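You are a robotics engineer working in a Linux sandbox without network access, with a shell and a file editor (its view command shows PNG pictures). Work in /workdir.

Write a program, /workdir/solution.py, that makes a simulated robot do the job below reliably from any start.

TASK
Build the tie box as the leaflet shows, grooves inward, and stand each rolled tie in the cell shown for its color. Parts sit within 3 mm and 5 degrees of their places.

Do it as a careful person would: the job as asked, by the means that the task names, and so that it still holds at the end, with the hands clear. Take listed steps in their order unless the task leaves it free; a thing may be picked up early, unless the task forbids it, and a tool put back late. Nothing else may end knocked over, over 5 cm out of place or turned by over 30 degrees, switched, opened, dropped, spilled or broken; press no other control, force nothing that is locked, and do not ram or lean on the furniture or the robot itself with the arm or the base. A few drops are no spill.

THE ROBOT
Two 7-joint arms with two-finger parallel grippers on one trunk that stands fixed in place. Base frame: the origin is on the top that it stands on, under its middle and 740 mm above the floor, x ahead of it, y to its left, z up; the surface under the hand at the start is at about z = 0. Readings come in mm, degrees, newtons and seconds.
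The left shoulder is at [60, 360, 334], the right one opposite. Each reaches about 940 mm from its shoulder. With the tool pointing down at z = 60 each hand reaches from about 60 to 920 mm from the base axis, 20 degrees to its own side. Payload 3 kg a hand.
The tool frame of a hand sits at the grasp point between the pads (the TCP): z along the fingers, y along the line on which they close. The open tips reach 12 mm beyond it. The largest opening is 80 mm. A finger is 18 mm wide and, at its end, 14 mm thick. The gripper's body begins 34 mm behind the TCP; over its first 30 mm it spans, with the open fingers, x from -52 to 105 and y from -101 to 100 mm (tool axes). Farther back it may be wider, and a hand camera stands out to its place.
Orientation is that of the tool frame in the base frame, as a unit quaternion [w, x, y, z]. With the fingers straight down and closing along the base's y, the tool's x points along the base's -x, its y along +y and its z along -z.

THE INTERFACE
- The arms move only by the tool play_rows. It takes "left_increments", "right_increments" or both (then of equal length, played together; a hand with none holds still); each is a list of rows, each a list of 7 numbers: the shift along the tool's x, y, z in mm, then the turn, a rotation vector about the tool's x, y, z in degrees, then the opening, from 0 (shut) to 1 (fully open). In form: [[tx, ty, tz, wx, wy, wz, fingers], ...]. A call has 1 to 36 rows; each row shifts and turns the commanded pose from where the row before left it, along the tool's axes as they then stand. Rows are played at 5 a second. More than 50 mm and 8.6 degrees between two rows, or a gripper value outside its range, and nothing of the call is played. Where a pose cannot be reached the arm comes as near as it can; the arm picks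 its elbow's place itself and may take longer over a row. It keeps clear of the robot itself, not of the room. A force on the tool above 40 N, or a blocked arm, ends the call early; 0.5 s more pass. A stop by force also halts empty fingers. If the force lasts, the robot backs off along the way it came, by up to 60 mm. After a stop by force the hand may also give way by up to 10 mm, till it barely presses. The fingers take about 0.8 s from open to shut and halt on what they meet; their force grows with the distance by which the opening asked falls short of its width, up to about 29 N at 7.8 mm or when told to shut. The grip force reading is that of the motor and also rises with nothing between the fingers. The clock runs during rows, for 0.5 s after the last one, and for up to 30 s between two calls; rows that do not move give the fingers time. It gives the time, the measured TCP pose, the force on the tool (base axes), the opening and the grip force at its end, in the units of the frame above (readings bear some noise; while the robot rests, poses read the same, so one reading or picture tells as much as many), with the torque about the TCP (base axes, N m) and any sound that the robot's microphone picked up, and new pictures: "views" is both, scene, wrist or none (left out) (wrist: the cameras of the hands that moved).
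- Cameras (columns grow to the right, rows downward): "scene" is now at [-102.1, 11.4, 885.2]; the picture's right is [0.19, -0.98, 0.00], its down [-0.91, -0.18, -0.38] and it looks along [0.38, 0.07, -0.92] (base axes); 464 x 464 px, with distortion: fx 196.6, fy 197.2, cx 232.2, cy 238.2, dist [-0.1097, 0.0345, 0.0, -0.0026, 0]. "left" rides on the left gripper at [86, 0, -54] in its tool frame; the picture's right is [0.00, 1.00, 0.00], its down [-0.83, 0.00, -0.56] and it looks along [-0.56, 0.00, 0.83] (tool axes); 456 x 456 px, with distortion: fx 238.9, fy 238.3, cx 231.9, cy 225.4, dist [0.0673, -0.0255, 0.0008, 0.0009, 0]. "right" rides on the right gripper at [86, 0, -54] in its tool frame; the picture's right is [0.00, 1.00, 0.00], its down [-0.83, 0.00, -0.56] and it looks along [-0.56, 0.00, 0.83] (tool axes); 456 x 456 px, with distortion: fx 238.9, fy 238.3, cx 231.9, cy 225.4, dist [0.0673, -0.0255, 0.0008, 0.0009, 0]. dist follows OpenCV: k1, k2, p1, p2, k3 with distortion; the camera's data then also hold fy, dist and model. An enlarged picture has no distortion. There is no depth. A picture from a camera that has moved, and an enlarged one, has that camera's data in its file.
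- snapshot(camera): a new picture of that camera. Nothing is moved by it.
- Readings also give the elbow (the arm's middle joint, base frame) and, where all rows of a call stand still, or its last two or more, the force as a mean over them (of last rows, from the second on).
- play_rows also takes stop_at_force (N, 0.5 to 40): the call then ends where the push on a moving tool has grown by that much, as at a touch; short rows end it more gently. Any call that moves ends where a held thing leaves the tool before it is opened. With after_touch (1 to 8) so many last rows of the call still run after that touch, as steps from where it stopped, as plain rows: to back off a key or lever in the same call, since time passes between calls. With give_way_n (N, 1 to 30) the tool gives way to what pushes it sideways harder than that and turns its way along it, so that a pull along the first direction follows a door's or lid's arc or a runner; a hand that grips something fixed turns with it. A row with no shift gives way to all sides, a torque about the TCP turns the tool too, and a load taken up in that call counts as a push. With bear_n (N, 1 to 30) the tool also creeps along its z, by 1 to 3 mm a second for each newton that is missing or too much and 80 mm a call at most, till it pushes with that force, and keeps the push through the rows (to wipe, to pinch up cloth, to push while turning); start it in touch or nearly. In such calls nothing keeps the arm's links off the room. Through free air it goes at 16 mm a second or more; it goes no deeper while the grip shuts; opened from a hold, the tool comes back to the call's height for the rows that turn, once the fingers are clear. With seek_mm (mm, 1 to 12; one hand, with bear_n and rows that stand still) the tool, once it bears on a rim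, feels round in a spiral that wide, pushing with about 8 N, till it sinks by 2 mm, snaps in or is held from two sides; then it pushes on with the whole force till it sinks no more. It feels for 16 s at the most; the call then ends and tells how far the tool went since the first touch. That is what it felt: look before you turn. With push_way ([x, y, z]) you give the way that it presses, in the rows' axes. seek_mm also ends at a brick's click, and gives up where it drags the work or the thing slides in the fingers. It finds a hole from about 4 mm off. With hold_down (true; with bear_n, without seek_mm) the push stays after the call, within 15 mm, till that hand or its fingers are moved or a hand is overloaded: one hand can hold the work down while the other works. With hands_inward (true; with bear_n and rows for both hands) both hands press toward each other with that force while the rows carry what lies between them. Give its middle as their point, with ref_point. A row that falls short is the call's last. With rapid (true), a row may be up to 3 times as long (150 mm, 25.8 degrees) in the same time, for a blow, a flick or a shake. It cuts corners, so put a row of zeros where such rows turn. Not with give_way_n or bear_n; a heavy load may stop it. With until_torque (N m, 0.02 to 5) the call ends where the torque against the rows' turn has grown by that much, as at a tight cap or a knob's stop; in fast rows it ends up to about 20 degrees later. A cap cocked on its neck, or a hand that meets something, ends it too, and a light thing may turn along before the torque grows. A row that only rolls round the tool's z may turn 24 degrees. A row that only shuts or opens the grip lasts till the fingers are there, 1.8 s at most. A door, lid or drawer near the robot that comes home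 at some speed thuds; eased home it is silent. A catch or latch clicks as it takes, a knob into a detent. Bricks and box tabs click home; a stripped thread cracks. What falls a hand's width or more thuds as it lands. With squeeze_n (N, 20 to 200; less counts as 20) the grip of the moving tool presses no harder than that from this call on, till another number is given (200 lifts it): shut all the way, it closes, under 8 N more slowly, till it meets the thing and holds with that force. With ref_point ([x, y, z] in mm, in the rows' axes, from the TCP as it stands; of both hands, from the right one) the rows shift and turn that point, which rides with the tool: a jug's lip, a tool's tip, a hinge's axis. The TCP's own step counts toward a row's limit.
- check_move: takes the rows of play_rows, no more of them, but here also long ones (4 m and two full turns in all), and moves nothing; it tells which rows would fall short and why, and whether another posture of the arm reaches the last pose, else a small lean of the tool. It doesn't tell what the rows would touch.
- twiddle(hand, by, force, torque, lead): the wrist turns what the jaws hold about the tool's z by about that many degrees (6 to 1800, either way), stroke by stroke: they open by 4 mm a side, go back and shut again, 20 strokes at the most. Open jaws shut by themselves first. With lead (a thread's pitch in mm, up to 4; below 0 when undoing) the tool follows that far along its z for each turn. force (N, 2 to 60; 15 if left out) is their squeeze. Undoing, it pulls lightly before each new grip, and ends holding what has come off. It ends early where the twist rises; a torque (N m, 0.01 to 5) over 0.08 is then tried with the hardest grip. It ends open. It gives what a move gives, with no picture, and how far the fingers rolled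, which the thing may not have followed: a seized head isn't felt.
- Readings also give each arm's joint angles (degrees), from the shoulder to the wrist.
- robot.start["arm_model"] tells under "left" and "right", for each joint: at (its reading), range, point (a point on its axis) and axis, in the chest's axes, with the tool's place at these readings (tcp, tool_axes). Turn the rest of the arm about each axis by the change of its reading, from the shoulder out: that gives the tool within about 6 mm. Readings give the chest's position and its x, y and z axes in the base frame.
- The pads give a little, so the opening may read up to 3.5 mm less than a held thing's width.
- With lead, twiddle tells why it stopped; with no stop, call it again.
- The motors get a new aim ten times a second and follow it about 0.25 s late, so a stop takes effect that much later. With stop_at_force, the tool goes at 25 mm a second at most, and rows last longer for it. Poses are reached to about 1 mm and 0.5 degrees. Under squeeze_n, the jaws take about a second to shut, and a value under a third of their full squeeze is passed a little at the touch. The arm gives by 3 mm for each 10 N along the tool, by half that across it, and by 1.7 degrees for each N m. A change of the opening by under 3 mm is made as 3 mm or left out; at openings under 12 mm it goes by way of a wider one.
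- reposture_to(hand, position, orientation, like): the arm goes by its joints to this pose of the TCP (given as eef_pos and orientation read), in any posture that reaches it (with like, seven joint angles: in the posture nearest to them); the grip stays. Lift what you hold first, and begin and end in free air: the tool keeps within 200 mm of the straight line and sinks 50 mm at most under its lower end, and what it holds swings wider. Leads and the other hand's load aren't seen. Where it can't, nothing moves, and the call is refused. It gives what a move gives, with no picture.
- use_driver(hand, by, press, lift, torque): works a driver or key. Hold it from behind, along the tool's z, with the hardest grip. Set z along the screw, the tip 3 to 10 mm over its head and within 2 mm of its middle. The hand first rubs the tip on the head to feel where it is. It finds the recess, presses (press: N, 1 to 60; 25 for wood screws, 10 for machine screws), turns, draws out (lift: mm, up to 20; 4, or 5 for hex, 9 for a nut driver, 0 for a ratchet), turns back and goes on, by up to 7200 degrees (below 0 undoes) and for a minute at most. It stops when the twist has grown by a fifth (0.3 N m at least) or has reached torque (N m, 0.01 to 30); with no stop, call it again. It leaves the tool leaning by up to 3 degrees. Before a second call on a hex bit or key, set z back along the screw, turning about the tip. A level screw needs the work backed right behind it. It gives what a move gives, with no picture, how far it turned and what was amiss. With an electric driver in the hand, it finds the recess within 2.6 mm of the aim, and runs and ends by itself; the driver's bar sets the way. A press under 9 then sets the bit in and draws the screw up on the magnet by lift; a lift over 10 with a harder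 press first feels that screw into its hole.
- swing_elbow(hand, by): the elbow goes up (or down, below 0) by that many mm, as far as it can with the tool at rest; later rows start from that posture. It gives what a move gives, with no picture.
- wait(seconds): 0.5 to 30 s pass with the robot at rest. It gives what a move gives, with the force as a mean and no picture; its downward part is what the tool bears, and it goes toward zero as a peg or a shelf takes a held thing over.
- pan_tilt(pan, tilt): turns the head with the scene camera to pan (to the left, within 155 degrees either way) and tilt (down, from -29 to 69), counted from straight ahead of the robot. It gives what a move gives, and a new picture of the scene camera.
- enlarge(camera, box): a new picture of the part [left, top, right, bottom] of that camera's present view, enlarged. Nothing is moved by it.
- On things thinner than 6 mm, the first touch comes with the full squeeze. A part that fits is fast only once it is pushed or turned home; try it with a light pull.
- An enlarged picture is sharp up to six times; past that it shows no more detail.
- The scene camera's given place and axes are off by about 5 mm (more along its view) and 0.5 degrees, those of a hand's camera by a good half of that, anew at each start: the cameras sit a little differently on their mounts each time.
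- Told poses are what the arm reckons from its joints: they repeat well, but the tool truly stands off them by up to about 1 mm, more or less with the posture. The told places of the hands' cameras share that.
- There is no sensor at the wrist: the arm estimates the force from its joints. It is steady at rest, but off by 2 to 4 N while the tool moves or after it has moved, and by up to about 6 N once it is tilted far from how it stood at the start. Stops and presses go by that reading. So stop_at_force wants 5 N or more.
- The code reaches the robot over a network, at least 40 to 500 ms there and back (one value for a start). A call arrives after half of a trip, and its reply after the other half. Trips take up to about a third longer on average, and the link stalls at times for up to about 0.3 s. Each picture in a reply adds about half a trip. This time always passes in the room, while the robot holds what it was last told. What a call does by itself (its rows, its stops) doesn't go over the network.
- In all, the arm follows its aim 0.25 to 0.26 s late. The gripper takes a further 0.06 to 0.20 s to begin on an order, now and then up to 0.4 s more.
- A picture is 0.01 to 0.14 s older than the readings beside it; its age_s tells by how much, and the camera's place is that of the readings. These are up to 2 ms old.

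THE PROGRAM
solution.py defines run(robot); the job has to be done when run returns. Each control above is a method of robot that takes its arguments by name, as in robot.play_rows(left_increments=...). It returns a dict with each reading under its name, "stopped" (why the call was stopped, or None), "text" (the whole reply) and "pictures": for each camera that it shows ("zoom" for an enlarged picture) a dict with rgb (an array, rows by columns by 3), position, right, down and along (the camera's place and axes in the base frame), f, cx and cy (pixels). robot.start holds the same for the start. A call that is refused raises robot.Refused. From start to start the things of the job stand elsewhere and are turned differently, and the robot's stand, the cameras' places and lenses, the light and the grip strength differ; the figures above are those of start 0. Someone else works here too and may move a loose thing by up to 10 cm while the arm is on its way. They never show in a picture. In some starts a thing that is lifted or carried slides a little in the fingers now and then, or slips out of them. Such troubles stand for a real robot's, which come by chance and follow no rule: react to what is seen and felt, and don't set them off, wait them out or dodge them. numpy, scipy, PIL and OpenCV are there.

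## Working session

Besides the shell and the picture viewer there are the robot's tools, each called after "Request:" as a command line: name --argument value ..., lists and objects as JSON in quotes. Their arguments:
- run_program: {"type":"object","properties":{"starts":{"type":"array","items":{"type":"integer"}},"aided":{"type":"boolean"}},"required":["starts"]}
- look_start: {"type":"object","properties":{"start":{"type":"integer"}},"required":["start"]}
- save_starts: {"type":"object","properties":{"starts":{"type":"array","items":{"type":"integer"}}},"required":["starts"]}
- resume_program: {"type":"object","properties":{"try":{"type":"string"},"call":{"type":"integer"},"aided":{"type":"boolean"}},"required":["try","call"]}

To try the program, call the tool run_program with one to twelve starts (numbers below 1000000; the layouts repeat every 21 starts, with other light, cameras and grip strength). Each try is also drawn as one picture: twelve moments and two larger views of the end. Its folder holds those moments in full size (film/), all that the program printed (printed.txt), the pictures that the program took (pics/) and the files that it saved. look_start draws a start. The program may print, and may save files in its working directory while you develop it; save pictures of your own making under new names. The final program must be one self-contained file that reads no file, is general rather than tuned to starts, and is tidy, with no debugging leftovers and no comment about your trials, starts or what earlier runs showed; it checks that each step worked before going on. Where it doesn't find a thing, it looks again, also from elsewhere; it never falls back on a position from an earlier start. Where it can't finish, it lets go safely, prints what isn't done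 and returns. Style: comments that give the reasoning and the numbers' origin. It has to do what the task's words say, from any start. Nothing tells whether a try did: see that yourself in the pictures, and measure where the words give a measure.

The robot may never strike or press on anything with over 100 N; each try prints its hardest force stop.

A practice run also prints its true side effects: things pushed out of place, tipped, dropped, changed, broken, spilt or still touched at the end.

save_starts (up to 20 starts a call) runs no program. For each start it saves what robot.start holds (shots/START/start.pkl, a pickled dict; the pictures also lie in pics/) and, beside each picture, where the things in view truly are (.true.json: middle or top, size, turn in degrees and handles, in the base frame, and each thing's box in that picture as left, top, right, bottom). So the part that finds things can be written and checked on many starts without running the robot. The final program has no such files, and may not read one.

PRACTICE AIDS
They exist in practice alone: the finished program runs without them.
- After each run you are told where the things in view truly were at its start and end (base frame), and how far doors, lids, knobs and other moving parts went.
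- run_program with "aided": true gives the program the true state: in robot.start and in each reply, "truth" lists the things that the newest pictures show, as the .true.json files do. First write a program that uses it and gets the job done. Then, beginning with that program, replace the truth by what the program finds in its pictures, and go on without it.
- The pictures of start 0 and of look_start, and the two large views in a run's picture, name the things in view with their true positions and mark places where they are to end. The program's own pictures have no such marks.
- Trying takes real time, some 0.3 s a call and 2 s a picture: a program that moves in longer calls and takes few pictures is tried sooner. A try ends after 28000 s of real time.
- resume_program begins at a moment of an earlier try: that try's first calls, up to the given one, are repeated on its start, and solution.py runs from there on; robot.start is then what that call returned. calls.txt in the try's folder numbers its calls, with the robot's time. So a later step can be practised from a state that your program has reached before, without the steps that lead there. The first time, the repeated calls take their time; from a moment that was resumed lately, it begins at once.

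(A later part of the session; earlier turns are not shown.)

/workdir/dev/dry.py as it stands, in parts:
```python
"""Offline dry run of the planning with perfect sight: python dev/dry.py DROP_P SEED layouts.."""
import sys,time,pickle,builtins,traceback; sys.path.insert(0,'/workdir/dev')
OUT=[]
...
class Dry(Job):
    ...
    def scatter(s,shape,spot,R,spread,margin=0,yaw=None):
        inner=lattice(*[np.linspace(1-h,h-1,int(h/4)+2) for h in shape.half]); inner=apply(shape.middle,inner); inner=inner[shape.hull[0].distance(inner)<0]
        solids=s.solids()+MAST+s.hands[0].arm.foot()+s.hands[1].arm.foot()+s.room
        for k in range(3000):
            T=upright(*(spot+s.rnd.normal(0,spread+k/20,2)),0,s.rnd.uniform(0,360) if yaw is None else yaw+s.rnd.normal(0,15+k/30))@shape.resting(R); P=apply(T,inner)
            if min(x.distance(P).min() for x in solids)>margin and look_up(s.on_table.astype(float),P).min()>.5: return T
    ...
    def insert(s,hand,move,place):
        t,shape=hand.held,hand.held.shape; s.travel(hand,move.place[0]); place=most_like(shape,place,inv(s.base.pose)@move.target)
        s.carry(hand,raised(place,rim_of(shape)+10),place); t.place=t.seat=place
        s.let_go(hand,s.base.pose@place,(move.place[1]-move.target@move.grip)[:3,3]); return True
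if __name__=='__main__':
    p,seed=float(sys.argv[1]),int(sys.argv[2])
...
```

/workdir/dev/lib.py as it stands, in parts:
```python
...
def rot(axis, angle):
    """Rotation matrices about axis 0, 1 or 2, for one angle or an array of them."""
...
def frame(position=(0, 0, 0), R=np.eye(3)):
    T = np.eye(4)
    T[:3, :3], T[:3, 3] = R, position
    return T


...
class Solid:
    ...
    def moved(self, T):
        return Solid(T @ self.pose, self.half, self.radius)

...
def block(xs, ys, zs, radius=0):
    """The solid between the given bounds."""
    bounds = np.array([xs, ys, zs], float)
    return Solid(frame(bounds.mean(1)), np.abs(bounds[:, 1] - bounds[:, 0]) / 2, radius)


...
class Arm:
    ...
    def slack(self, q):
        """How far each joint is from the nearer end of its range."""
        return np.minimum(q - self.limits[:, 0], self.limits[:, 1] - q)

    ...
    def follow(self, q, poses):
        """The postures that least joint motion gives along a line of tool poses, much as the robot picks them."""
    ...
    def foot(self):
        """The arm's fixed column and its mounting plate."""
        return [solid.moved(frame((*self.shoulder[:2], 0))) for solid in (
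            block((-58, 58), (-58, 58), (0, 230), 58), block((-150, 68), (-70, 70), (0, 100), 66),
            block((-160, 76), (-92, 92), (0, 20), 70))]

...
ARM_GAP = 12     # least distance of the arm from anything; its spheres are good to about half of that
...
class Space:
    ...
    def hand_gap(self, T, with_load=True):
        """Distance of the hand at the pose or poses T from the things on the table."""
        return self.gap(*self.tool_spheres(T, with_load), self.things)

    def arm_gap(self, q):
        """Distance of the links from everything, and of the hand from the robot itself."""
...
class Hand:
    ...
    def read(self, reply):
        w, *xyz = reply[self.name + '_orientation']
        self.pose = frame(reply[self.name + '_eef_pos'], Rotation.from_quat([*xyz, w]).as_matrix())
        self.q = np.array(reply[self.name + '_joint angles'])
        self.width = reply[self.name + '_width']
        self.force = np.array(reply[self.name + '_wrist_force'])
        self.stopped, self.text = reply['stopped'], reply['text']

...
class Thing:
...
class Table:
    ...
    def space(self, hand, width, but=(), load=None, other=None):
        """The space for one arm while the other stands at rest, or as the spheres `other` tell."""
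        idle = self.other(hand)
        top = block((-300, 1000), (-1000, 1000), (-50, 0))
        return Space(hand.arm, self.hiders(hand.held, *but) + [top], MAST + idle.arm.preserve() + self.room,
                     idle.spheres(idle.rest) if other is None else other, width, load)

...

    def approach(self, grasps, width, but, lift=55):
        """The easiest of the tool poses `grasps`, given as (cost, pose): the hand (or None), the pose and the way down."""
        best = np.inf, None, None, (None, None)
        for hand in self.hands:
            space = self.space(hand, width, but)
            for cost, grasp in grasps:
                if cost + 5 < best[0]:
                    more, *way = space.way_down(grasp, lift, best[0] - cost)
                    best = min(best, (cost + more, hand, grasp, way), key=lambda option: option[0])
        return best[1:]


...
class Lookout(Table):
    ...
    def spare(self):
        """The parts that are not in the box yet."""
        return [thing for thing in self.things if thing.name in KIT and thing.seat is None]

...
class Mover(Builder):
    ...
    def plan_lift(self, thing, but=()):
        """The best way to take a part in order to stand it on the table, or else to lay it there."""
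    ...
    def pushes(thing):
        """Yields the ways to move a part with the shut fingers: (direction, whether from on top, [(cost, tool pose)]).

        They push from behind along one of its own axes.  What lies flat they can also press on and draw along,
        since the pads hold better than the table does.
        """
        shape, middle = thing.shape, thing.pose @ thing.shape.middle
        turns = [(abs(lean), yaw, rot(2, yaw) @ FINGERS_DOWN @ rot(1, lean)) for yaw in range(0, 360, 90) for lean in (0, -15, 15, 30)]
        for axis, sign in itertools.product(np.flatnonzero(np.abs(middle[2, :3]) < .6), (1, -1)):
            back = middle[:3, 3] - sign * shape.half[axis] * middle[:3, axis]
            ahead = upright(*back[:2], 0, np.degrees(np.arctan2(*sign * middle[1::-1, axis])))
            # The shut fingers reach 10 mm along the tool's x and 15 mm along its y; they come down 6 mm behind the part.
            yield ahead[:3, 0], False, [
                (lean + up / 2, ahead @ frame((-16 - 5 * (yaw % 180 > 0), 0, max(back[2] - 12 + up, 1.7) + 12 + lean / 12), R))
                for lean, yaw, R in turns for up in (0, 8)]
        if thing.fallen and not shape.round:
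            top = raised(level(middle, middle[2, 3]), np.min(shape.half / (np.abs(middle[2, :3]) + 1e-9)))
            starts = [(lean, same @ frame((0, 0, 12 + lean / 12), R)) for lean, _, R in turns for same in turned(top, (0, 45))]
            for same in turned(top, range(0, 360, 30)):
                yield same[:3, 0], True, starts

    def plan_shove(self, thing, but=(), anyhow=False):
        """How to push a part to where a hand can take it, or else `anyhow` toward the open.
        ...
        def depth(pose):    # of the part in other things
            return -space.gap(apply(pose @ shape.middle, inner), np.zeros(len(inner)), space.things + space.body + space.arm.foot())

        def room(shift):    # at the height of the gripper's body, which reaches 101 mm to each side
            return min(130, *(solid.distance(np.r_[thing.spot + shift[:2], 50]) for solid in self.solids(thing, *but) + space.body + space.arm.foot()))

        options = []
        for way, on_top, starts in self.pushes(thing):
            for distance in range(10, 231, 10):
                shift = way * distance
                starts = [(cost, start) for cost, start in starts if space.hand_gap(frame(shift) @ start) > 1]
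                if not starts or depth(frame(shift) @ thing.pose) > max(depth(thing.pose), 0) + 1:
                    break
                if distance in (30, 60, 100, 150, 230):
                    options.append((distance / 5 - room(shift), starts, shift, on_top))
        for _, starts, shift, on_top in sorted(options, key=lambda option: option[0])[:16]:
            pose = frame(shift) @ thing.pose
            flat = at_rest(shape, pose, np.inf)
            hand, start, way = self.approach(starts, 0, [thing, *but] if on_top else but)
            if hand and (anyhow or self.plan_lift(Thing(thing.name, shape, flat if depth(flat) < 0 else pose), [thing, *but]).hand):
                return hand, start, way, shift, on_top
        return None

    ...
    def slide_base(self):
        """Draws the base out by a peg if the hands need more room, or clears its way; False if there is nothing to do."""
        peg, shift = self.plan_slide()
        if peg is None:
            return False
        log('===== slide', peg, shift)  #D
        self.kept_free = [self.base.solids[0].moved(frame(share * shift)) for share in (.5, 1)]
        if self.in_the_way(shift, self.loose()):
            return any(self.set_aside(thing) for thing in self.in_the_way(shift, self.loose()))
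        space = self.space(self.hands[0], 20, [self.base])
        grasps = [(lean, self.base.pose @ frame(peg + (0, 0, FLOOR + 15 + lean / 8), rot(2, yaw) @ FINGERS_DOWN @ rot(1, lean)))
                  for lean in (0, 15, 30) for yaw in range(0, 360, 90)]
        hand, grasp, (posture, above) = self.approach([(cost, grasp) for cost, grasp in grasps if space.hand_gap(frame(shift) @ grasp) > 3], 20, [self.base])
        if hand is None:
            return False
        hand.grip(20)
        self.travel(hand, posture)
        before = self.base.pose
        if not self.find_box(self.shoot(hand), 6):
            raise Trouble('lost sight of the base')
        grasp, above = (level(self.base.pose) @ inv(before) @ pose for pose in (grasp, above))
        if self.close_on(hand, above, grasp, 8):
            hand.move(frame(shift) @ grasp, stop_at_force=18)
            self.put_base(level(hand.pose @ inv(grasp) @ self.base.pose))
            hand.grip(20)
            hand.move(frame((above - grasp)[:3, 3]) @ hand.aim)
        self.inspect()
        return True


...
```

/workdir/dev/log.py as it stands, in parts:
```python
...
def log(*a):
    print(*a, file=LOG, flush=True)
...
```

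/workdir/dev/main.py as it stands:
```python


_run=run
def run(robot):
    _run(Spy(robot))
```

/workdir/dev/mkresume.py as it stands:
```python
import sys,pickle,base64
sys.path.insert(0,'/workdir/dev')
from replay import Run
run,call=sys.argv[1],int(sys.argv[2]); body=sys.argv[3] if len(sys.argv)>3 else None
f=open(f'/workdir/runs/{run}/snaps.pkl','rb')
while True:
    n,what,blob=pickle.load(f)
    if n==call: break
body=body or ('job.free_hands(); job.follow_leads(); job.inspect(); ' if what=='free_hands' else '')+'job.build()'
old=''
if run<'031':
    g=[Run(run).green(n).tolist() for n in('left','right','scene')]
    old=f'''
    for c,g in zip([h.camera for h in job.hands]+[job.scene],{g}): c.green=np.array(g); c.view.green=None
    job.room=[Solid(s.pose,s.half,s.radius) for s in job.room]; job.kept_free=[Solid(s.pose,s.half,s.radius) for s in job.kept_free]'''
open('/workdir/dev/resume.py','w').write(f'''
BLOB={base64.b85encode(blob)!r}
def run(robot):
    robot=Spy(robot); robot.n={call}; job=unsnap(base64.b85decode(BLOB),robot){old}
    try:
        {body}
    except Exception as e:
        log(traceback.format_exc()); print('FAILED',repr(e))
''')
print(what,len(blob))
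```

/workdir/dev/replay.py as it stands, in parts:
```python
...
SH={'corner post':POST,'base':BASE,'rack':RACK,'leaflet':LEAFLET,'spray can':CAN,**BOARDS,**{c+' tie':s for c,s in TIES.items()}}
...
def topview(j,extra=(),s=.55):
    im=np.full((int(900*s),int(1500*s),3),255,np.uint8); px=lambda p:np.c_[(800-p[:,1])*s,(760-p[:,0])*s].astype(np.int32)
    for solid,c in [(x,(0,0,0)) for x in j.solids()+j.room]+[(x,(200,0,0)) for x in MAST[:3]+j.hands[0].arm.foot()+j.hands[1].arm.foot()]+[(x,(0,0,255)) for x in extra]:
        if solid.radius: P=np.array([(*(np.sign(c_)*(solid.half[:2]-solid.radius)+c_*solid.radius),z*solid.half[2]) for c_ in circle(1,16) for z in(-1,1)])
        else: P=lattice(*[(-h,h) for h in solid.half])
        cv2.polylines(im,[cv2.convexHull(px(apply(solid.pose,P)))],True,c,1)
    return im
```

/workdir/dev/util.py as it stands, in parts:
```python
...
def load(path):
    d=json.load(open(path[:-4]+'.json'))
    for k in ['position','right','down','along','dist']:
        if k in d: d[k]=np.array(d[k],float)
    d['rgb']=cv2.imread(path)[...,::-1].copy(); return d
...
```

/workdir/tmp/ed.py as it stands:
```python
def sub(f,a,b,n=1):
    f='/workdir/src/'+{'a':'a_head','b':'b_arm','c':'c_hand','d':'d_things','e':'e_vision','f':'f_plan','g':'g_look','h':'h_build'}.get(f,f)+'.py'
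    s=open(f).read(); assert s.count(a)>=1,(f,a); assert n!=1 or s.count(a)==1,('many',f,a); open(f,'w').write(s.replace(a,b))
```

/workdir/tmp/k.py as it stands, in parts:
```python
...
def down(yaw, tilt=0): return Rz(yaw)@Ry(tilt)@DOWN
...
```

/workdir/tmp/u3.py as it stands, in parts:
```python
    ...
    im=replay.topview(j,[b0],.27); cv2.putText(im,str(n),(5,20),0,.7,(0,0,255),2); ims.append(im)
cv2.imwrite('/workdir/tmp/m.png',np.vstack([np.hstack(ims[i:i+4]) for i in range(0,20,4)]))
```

```bash
cd /workdir && cat > tmp/g.sh <<'E'
#!/bin/sh
grep -E '=====|DROPPED|^FALLEN |MISSED|FLIPPED|handed|^down|shoved|Trouble:|REFUSED|short by|blocked|limit|SLID' /workdir/runs/$1/log.txt | sed 's/array//g; s/np.float64//g; s/  */ /g; s/\. / /g; s/=====/=/; s/<run_path>.//' | cut -c1-${2:-150}
E
chmod +x tmp/g.sh; tmp/g.sh 031_start25 200; grep -A8 "===== shove" runs/031_start25/log.txt | cut -c1-150 | head -24; cat tmp/d2.txt | cut -c1-220
```

```text
= set aside cross divider None
= shove cross divider ('left', ([265.82, 375.63, 18.25]), ([-0.05, -0.25, -0.97]), (([-45.34, 39.29, 0 ]), True))
#533 t936 rows l 10 [239.9 397.5 19 ] F [ 4.6 -2.5 10 ] T [ 0.21 0.18 -0.2 ] w 0.0 left hand out of reach, approached as far as the arm can: row 7 (row 7: the arm would meet the robot's body; short by
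 shoved [-26.3 22.2 -0.3] [ 4.6 -2.5 10 ] False
FALLEN cross divider 1.43 (([240.76, 396.97, 2.5 ]), ([-0., -1., -0.]), (-10.761919986704239))
= set aside cross divider ('left', 167, ([-39.33, -12.45, 23 ]), ([-0.26, 0.97, 0 ]))
Trouble: cannot hand the cross divider over
#566 t1007 rows l 5 [202 404.6 129.3] F [-1 -1.2 -2.5] T [ 0.14 -0.01 -0.1 ] w 44.8 left hand out of reach, approached as far as the arm can: row 4 (row 4: joint 5, 6 at its end (1 is at the shoulder)
#567 t1008 rows l 1 [205.6 403.6 129 ] F [-1.4 -2.1 -2.2] T [ 0.21 -0.11 -0.08] w 44.8 left hand out of reach, approached as far as the arm can: row 1 (row 1: joint 5, 6 at its end (1 is at the should
= set down cross divider left [ 428.5 -179.92] -30.00000000000003 tilt 90
#568 reposture_to REFUSED it found no way there; nothing moved [-41.69 -8.09 49.36 165.18 122.95 4.1 -54.05]
down [ 0.77 -0.07 0.06] [-0.7 -4.1 0 ]
= set aside cross divider ('right', 83, ([39.33, 11.2 , 23 ]), ([ 0., -1., 0.]))
#598 t1066 rows r 4 [ 405.2 -140.6 12.7] F [ 0.2 -0.4 1.8] T [-0.08 0.2 -0.05] w 60.4 right joints allow a turn about the tool's z of: [290.0, -140.0] stopped in row 4 (right hand): the force on the t
= hand over right 82 [ 39 29.74 2.59 100.32 9.72 109.02 100 ] [ 71.82 -13.4 -5.75 147.32 -38.4 56.34 31 ] [293.33 15.97 251.18]
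 handed 0.83 1208 [-0.18 0.28 0.05 0.01 0.04 -0.15]
= set down cross divider left [ 440 -160.] 29.999999999999996 tilt 0
down [ 0.8 -0.38 0.15] [ 0 -0.5 -0.4]
= cross divider right 21 lean 0 [15 0 36.] [-35.5 0 ] [ 28 11 -0 148 0 22 -2.] [ 68 33 1 104 -0 44 -113.]
===== shove cross divider ('left', array([265.82, 375.63,  18.25]), array([-0.05, -0.25, -0.97]), (array([-45.34,  39.29,   0.  ]), True))
#524 t918 rows l 2 [370.7 181.5 233.6] F [-0.5 -1.5 -0.2] T [ 0.09 -0.15 -0.04] w 0.0 left joints allow a turn about the tool's z of: [210.0, -120.0] 
#525 t920 rep l [355. 234. 203.] [ 32. -21.  -0. 161. -25.  55. -23.]  
#526 t922 rep l [424. 317. 169.] [  4. -15.   5. 166. -80.  25. -67.]  
#527 t925 rep l [290. 350. 106.] [ -25.   -9.   10.  171. -136.   -6. -108.]  
#528 t927 rep l [266. 376.  98.] [ -26.    9.   -1.  158. -151.  -25. -156.]  
#529 t928 rep l [266. 376.  73.] [ -29.   14.    0.  157. -147.  -21. -161.] OFF 2.8 
#531 t931 rows l 1 [265.9 375.4  73.5] F [-0.4 -2.1 -0.1] T [ 0.27 -0.04 -0.09] w 0.0 left joints allow a turn about the tool's z of: [60.0, -240.0] 
#532 t934 rows l 3 [266.2 375.3  19.3] F [-3.4 -0.1  1.9] T [ 0.12 -0.34  0.04] w 0.0 left joints allow a turn about the tool's z of: [60.0, -340.0] S
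0 ok | drops 9 aside 17 slide 1 shove 4 trouble 0 sum 983 [167] [' 24.65 -34.01   0.  '] 113s
1 ok | drops 6 aside 9 slide 1 shove 0 trouble 1 sum 1030 [111, 164, 141] ['35.2  22.92  0.  '] 56s
2 ok | drops 10 aside 15 slide 1 shove 2 trouble 0 sum 915 [131] [' 32.61 -26.47   0.  '] 78s
3 ok | drops 10 aside 7 slide 1 shove 1 trouble 0 sum 1063 [] [' 20.43 -21.96   0.  '] 74s
4 ok | drops 1 aside 1 slide 0 shove 0 trouble 0 sum 778 [] [] 26s
5 ok | drops 6 aside 4 slide 0 shove 0 trouble 1 sum 702 [] [] 45s
6 ok | drops 6 aside 3 slide 1 shove 0 trouble 0 sum 1046 [140] [' 36.71 -20.4    0.  '] 51s
7 ok | drops 12 aside 15 slide 6 shove 0 trouble 0 sum 805 [] [' 21.56 -20.86   0.  '] 85s
8 ok | drops 8 aside 7 slide 1 shove 0 trouble 0 sum 568 [] [' 40.58 -10.82   0.  '] 63s
9 ok | drops 17 aside 19 slide 0 shove 3 trouble 0 sum 710 [153] [] 101s
10 ok | drops 2 aside 1 slide 1 shove 0 trouble 0 sum 664 [] [' 32.61 -26.47   0.  '] 26s
11 ok | drops 13 aside 20 slide 1 shove 1 trouble 2 sum 778 [119] [' 31.73 -27.52   0.  '] 89s
12 FAIL a step keeps failing | cannot reach the corner post; looking again | drops 0 aside 10 slide 0 shove 20 trouble 10 sum 75 [] [] 13s
13 FAIL a step keeps failing | cannot go there (dry); looking again | drops 3 aside 9 slide 1 shove 9 trouble 9 sum 579 [] [' 15.87 -25.46   0.  '] 34s
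14 ok | drops 13 aside 15 slide 1 shove 0 trouble 0 sum 1046 [125] ['-13.8  -99.04   0.  '] 102s
15 FAIL a step keeps failing | cannot reach the red tie; looking again | drops 5 aside 13 slide 1 shove 18 trouble 9 sum 848 [118, 129] [' 30.18 -29.21   0.  '] 53s
16 ok | drops 10 aside 15 slide 5 shove 0 trouble 1 sum 593 [] [' -5.69 -29.46   0.  '] 85s
17 ok | drops 14 aside 10 slide 0 shove 0 trouble 0 sum 877 [] [] 71s
18 ok | drops 15 aside 17 slide 1 shove 3 trouble 1 sum 861 [115] ['-13.63 -39.73   0.  '] 119s
19 ok | drops 12 aside 18 slide 0 shove 1 trouble 0 sum 810 [] [] 66s
```

```bash
cd /workdir && cat > tmp/u11.py <<'E'
import sys; sys.path.insert(0,'/workdir/dev')
from dry import *
import replay
def failed(tag):
    p,seed,n=tag.split('_'); j=Dry(int(n),0,0); d=pickle.load(open(f'/workdir/tmp/dry/{tag}.pkl','rb')); j.things=[]
    for name,T,place,seat in d['things']:
        t=Thing(name,replay.SH[name],T); t.place,t.seat=place,seat; j.things.append(t)
        if name in('base','rack','leaflet'): setattr(j,name,t)
    return j
builtins.log=lambda *a:None
if __name__=='__main__':
    ims=[]
    for tag in sys.argv[1:]:
        j=failed(tag); im=replay.topview(j,[s for t in j.spare() if t.fallen for s in t.solids],.36); cv2.putText(im,tag,(5,20),0,.6,(0,0,255),2); ims.append(im)
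    ims+=[ims[0]*0]*(-len(ims)%3)
    cv2.imwrite('/workdir/tmp/m.png',np.vstack([np.hstack(ims[i:i+3]) for i in range(0,len(ims),3)]))
E
python tmp/u11.py 0.3_1_12 0.3_1_13 0.3_1_15; for n in 12 13 15; do grep -E '=====|LANDS|again' tmp/dry/0.3_1_$n.txt | uniq | awk '!s[$0]++' | tail -5 | cut -c1-200; echo; done; grep -B12 "again" tmp/dry/0.3_1_13.txt | tail -12 | cut -c1-150
```

```text
===== corner post left 26 lean 20 [ 0.    0.   53.05] [108.5  73. ] [ 62.  19.  21. 136. -64.  18. -92.] [ 67.   4. -16. 150. -43.  28. -65.]
===== corner post right 49 lean 20 [ 0.    0.   53.05] [-108.5   73. ] [ 71. -11.  -4. 171. -30.  36. -29.] [70. 35. -1. 99. 16. 63. 34.]
===== set aside corner post None
===== shove corner post None
cannot reach the corner post; looking again

===== cross divider right 73 lean 0 [-27.   0.  36.] [35.5  0. ] [ 39.  58.  47.  81. -46.  60. -62.] [  58.   12.    1.  139.   -0.   29. -119.]
LANDS cross divider [336.03 351.54] tilt 90 yaw -119
===== set aside cross divider None
===== shove cross divider ('right', array([336.03, 351.54,  18.25]), array([ 0.13,  0.23, -0.97]), (array([128.47,  77.43,   0.  ]), True))
cannot go there (dry); looking again

===== red tie right 15 lean 0 [ 0.  0. 66.] [-71.  -35.5] [ 51.   5.   3. 150.  -1.  25.  55.] [ 69.  26.   1. 106.  -1.  48. -65.]
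LANDS red tie [325.97   3.66] tilt 90 yaw -6
===== set aside red tie None
===== shove red tie None
cannot reach the red tie; looking again

===== set aside cross divider None
===== shove cross divider ('right', array([336.03, 351.54,  18.25]), array([ 0.13,  0.23, -0.97]), (array([128.47,  77.43,   0.  ]), True))
TROUBLE Traceback (most recent call last):
  File "/workdir/dev/dry.py", line 37, in <lambda>
    Hand.bear_down=lambda s,p,**o:s.move(p); Hand.settle=lambda s:None; Hand.trim=lambda s,x:None
                                  ~~~~~~^^^
  File "/workdir/dev/dry.py", line 23, in hmove
    self.arm.refused=np.vstack([self.arm.refused,self.q]); raise Trouble('cannot go there (dry)')
                                                           ^^^^^^^^^^^^^^^^^^^^^^^^^^^^^^^^^^^^^^
lib.Trouble: cannot go there (dry)

cannot go there (dry); looking again
```

View /workdir/tmp/m.png

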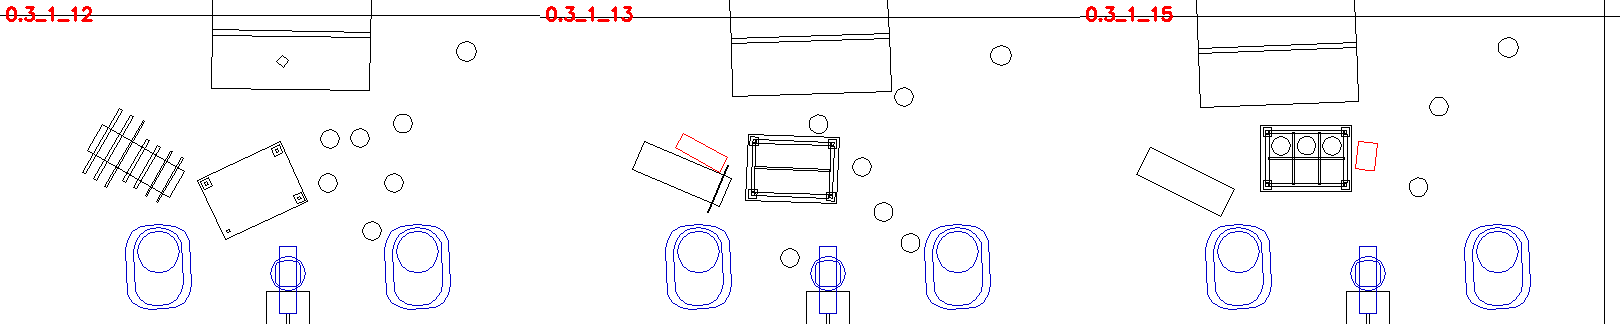

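```bash
cd /workdir && cat > tmp/e8.py <<'E'
import sys; sys.path[:0]=['tmp','dev']
from ed import sub
sub('i_job','''            # The shut fingers reach 10 mm along the tool's x and 15 mm along its y; they come down 6 mm behind the part.
            yield ahead[:3, 0], False, [
                (lean + up / 2, ahead @ frame((-16 - 5 * (yaw % 180 > 0), 0, max(back[2] - 12 + up, 1.7) + 12 + lean / 12), R))
                for lean, yaw, R in turns for up in (0, 8)]
''','''            # The shut fingers reach 10 mm along the tool's x and 15 mm or more along its y; they come down 6 mm behind the part.
            yield ahead[:3, 0], False, [
                (lean + up / 2 + wide / 2, ahead @ frame((-6 - wide, 0, max(back[2] - 12 + up, 1.7) + 12 + lean / 12), R))
                for lean, R in turns for up in (0, 8) for wide in (10, 15, 25)]
''')
sub('i_job',"turns = [(abs(lean), yaw, rot(2, yaw)","turns = [(abs(lean), rot(2, yaw)")
sub('i_job',"for lean, _, R in turns for same","for lean, R in turns for same")
sub('i_job','''            hand, start, way = self.approach(starts, 0, [thing, *but] if on_top else but)
            if hand and (anyhow or self.plan_lift(Thing(thing.name, shape, flat if depth(flat) < 0 else pose), [thing, *but]).hand):
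''','''            there = Thing(thing.name, shape, flat if depth(flat) < 0 else pose)
            hand, start, way = self.approach(starts, 0, [thing, *but] if on_top else but, shift=shift)
            if hand and (anyhow or self.plan_lift(there, [thing, *but]).hand):
''')
sub('i_job','''                starts = [(cost, start) for cost, start in starts if space.hand_gap(frame(shift) @ start) > 1]
''','''                starts = list(itertools.compress(starts, space.hand_gap(frame(shift) @ [start for _, start in starts]) > 1))
''')
sub('f','''    def approach(self, grasps, width, but, lift=55):
        """The easiest of the tool poses `grasps`, given as (cost, pose): the hand (or None), the pose and the way down."""''','''    def approach(self, grasps, width, but, lift=55, shift=(0, 0, 0)):
        """The easiest of the tool poses `grasps`, given as (cost, pose), from which the arm can go on by `shift`.

        Returns the hand (or None), the pose and the way down to it.
        """''')
sub('f','''                    best = min(best, (cost + more, hand, grasp, way), key=lambda option: option[0])
''','''                    if cost + more < best[0]:
                        path = hand.arm.follow(way[0], [frame(share * np.array(shift)) @ grasp for share in (0, .33, .67, 1)])
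                        if hand.arm.slack(path).min() > 0 and space.arm_gap(path).min() > ARM_GAP:
                            best = cost + more, hand, grasp, way
''')
sub('i_job','''        hand, grasp, (posture, above) = self.approach([(cost, grasp) for cost, grasp in grasps if space.hand_gap(frame(shift) @ grasp) > 3], 20, [self.base])
''','''        grasps = [(cost, grasp) for cost, grasp in grasps if space.hand_gap(frame(shift) @ grasp) > 3]
        hand, grasp, (posture, above) = self.approach(grasps, 20, [self.base], shift=shift)
''')
s=open('dev/dry.py').read()
s=s.replace("+s.hands[1].arm.foot()+s.room","+s.hands[1].arm.foot()+s.room+[block((-220,220),(0,300),(0,100)).moved(s.leaflet.pose)]"); open('dev/dry.py','w').write(s)
E
python tmp/e8.py && ./build.sh dev/log.py dev/main.py && cat > tmp/u12.py <<'E'
import sys; sys.path[:0]=['/workdir/dev','/workdir/tmp']
from u11 import *
for tag in sys.argv[1:]:
    j=failed(tag); t=[t for t in j.spare() if t.fallen][0]; t0=time.time()
    p=j.plan_shove(t); print(p and (p[0].name,p[1][:3,3],p[1][:3,2],p[2][0],p[3:]),time.time()-t0)
E
OMP_NUM_THREADS=1 python tmp/u12.py 0.3_1_13 0.3_1_15; python dev/mkresume.py 030_start40 154 "[job.persist(job.advance,job.free_hands,job.follow_leads,job.inspect) for _ in range(6) if len(job.seated())<4]" && ./build.sh dev/log.py dev/resume.py; (OMP_NUM_THREADS=1 nohup python dev/dry.py .3 2 0 1 2 3 4 5 6 7 8 9 10 11 12 13 14 15 16 17 18 19 > tmp/d2.txt 2>&1 &)
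```

```text
('left', array([336.03, 351.54,  19.5 ]), array([-0.48, -0.14, -0.87]), array([-14.11,   5.24,  12.18, 158.15,   8.37,  46.21,   7.  ]), (array([128.47,  77.43,   0.  ]), True)) 0.35875368118286133
('left', array([257.9 ,  11.28,  34.  ]), array([ 0.,  0., -1.]), array([ 56.83,   6.88,   3.31, 155.8 ,  -1.33,  17.34, -35.  ]), (array([29.81, -3.34,  0.  ]), False)) 0.36136627197265625
advance 7698
```

Request:
resume_program --try "030_start40" --call 154

```text
start 40: the program ran to its end; ended at 498 s after 150 calls; force stops 0; side effects: none; picture: runs/032_start40/film.png
truly, at the start (base frame, mm): tie box base middle [330.0, 212.0, 16.0], turned -91.0 degrees; corner post middle [59.0, -242.0, 30.0], turned 6.0 degrees; corner post middle [88.0, -40.0, 30.0], turned 161.0 degrees; corner post middle [335.0, -221.0, 30.0], turned -41.0 degrees; corner post middle [312.0, 26.0, 30.0], turned 139.0 degrees; long wall middle [286.0, 634.0, 33.0], turned 15.0 degrees; long wall middle [295.0, 599.0, 33.0], turned 15.0 degrees; long divider middle [304.0, 564.0, 31.0], turned 15.0 degrees; short wall middle [314.0, 530.0, 33.0], turned 15.0 degrees; short wall middle [323.0, 495.0, 33.0], turned 15.0 degrees; cross divider middle [333.0, 460.0, 31.0], turned 15.0 degrees; cross divider middle [342.0, 425.0, 31.0], turned 15.0 degrees; red silk tie middle [353.0, -97.0, 38.0], turned 73.0 degrees; blue silk tie middle [160.0, 277.0, 38.0], turned -111.0 degrees; yellow silk tie middle [571.0, -195.0, 38.0], turned -172.0 degrees; green silk tie middle [433.0, 26.0, 38.0], turned 19.0 degrees
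truly, at the end (base frame, mm): tie box base middle [330.0, 212.0, 16.0], turned -92.0 degrees; corner post middle [459.0, -260.0, 30.0], turned 0.0 degrees; corner post middle [405.0, 318.0, 48.0], turned 178.0 degrees; corner post middle [400.0, 101.0, 48.0], turned 88.0 degrees; corner post middle [254.0, 105.0, 48.0], turned -1.0 degrees; long wall middle [286.0, 634.0, 33.0], turned 15.0 degrees; long wall middle [295.0, 599.0, 33.0], turned 15.0 degrees; long divider middle [304.0, 564.0, 31.0], turned 15.0 degrees; short wall middle [314.0, 530.0, 33.0], turned 15.0 degrees; short wall middle [323.0, 495.0, 33.0], turned 15.0 degrees; cross divider middle [333.0, 460.0, 31.0], turned 15.0 degrees; cross divider middle [342.0, 425.0, 31.0], turned 15.0 degrees; red silk tie middle [353.0, -97.0, 38.0], turned 73.0 degrees; blue silk tie middle [160.0, 277.0, 38.0], turned -111.0 degrees; yellow silk tie middle [571.0, -195.0, 38.0], turned -172.0 degrees; green silk tie middle [433.0, 26.0, 38.0], turned 19.0 degrees
```

```bash
cd /workdir && tmp/g.sh 032_start40 220; cat tmp/d2.txt | cut -c1-200; pgrep -f dry.py
```

```text
= set aside corner post ('left', 99, ([ 0 , 3.21, 50.83]), ([-0 , -0.64, -0.77]))
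FLIPPED
= set aside corner post ('left', 413, ([3.35, 0 , 9.28]), ([-0.67, 0 , 0.74]))
= set down corner post left [ 350 -220.] 180.0 tilt 90
down [-0.54 -0.46 -0.04] [1.3 2.9 1.9]
= set aside corner post ('right', 39, ([ 4.64, 0 , 48.87]), ([-0.93, 0 , -0.37]))
FLIPPED
= set aside corner post ('left', 65, ([ 0 , 3.54, 50.54]), ([-0 , -0.71, -0.71]))
= set down corner post left [ 440 -180.] -59.99999999999999 tilt 0
 load 0.99 1048 [ 0.79 -0.06 1.04 0.02 -0.36 -0.02] None SLID
down [ 0.86 -0.2 0.63] [-2.3 -0.5 1.7]
FLIPPED
= set aside corner post ('right', 340, ([3.35, 0 , 9.28]), ([-0.67, 0 , 0.74]))
= set down corner post right [ 445 -285.98] -120.00000000000001 tilt 90
down [ 0.06 -0.37 0.07] [0.4 0.2 1.3]
= set aside corner post ('right', 44, ([ 4.64, 0 , 48.87]), ([-0.93, 0 , -0.37]))
= set down corner post right [ 460 -260.] -90.00000000000001 tilt 0
down [ 0.68 -0.02 -0.45] [ 0.5 -2.3 -0.2]
0 ok | drops 7 aside 6 slide 1 shove 0 trouble 1 sum 874 [168] [' 24.65 -34.01   0.  '] 78s
1 ok | drops 5 aside 5 slide 1 shove 0 trouble 1 sum 827 [155] ['35.2  22.92  0.  '] 65s
2 ok | drops 14 aside 11 slide 1 shove 0 trouble 0 sum 897 [128] [' 26.39 -32.67   0.  '] 79s
3 ok | drops 7 aside 4 slide 1 shove 0 trouble 0 sum 966 [] [' 20.43 -21.96   0.  '] 40s
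4 ok | drops 10 aside 17 slide 0 shove 0 trouble 0 sum 806 [] [] 57s
5 ok | drops 13 aside 15 slide 0 shove 2 trouble 1 sum 805 [] [] 92s
6 ok | drops 9 aside 10 slide 1 shove 0 trouble 0 sum 846 [121] [' 36.71 -20.4    0.  '] 76s
7 FAIL no part has gone in for a long time | ===== set down red tie left [220. -80.] -59.99999999999999 tilt 0 | drops 7 aside 45 slide 5 shove 0 trouble 0 sum 18 [] ['   5.77 -159.9     0.  '] 29s
8 ok | drops 12 aside 9 slide 1 shove 0 trouble 0 sum 696 [] [' 37.44 -19.02   0.  '] 80s
9 ok | drops 16 aside 12 slide 0 shove 0 trouble 0 sum 692 [148] [] 77s
10 ok | drops 4 aside 5 slide 1 shove 1 trouble 0 sum 658 [] [' 32.61 -26.47   0.  '] 45s
11 ok | drops 11 aside 12 slide 1 shove 0 trouble 0 sum 1041 [122, 116] [' 36.76 -20.32   0.  '] 94s
12 ok | drops 16 aside 7 slide 0 shove 0 trouble 0 sum 1330 [146] [] 99s
13 ok | drops 9 aside 10 slide 1 shove 3 trouble 0 sum 1067 [112] [' 15.87 -25.46   0.  '] 98s
14 ok | drops 0 aside 1 slide 2 shove 0 trouble 0 sum 859 [120] ['-13.8  -99.04   0.  '] 33s
15 ok | drops 2 aside 2 slide 1 shove 1 trouble 0 sum 867 [118, 130] [' 30.18 -29.21   0.  '] 40s
13784
```

```bash
cd /workdir && ls && wc -l src/*.py && cat build.sh && ps aux | grep -c dry.py; tail -30 tmp/d2.txt
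```

```text
build.sh
dev
pics
runs
shots
solution.py
src
start0
tmp
   122 src/a_head.py
   352 src/b_arm.py
   206 src/c_hand.py
   175 src/d_things.py
   378 src/e_vision.py
   190 src/f_plan.py
   347 src/g_look.py
   370 src/h_build.py
   418 src/i_job.py
  2558 total
#!/bin/sh
# usage: build.sh [tail files...]  (default: all of src)
cd /workdir && cat src/*.py "$@" > solution.py
cat src/*.py > dev/lib.py
2
0 ok | drops 7 aside 6 slide 1 shove 0 trouble 1 sum 874 [168] [' 24.65 -34.01   0.  '] 78s
1 ok | drops 5 aside 5 slide 1 shove 0 trouble 1 sum 827 [155] ['35.2  22.92  0.  '] 65s
2 ok | drops 14 aside 11 slide 1 shove 0 trouble 0 sum 897 [128] [' 26.39 -32.67   0.  '] 79s
3 ok | drops 7 aside 4 slide 1 shove 0 trouble 0 sum 966 [] [' 20.43 -21.96   0.  '] 40s
4 ok | drops 10 aside 17 slide 0 shove 0 trouble 0 sum 806 [] [] 57s
5 ok | drops 13 aside 15 slide 0 shove 2 trouble 1 sum 805 [] [] 92s
6 ok | drops 9 aside 10 slide 1 shove 0 trouble 0 sum 846 [121] [' 36.71 -20.4    0.  '] 76s
7 FAIL no part has gone in for a long time | ===== set down red tie left [220. -80.] -59.99999999999999 tilt 0 | drops 7 aside 45 slide 5 shove 0 trouble 0 sum 18 [] ['   5.77 -159.9     0.  '] 29s
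8 ok | drops 12 aside 9 slide 1 shove 0 trouble 0 sum 696 [] [' 37.44 -19.02   0.  '] 80s
9 ok | drops 16 aside 12 slide 0 shove 0 trouble 0 sum 692 [148] [] 77s
10 ok | drops 4 aside 5 slide 1 shove 1 trouble 0 sum 658 [] [' 32.61 -26.47   0.  '] 45s
11 ok | drops 11 aside 12 slide 1 shove 0 trouble 0 sum 1041 [122, 116] [' 36.76 -20.32   0.  '] 94s
12 ok | drops 16 aside 7 slide 0 shove 0 trouble 0 sum 1330 [146] [] 99s
13 ok | drops 9 aside 10 slide 1 shove 3 trouble 0 sum 1067 [112] [' 15.87 -25.46   0.  '] 98s
14 ok | drops 0 aside 1 slide 2 shove 0 trouble 0 sum 859 [120] ['-13.8  -99.04   0.  '] 33s
15 ok | drops 2 aside 2 slide 1 shove 1 trouble 0 sum 867 [118, 130] [' 30.18 -29.21   0.  '] 40s
16 ok | drops 12 aside 18 slide 3 shove 0 trouble 2 sum 662 [] ['  57.16 -149.44    0.  '] 84s
17 ok | drops 0 aside 1 slide 0 shove 0 trouble 0 sum 833 [136] [] 21s
```

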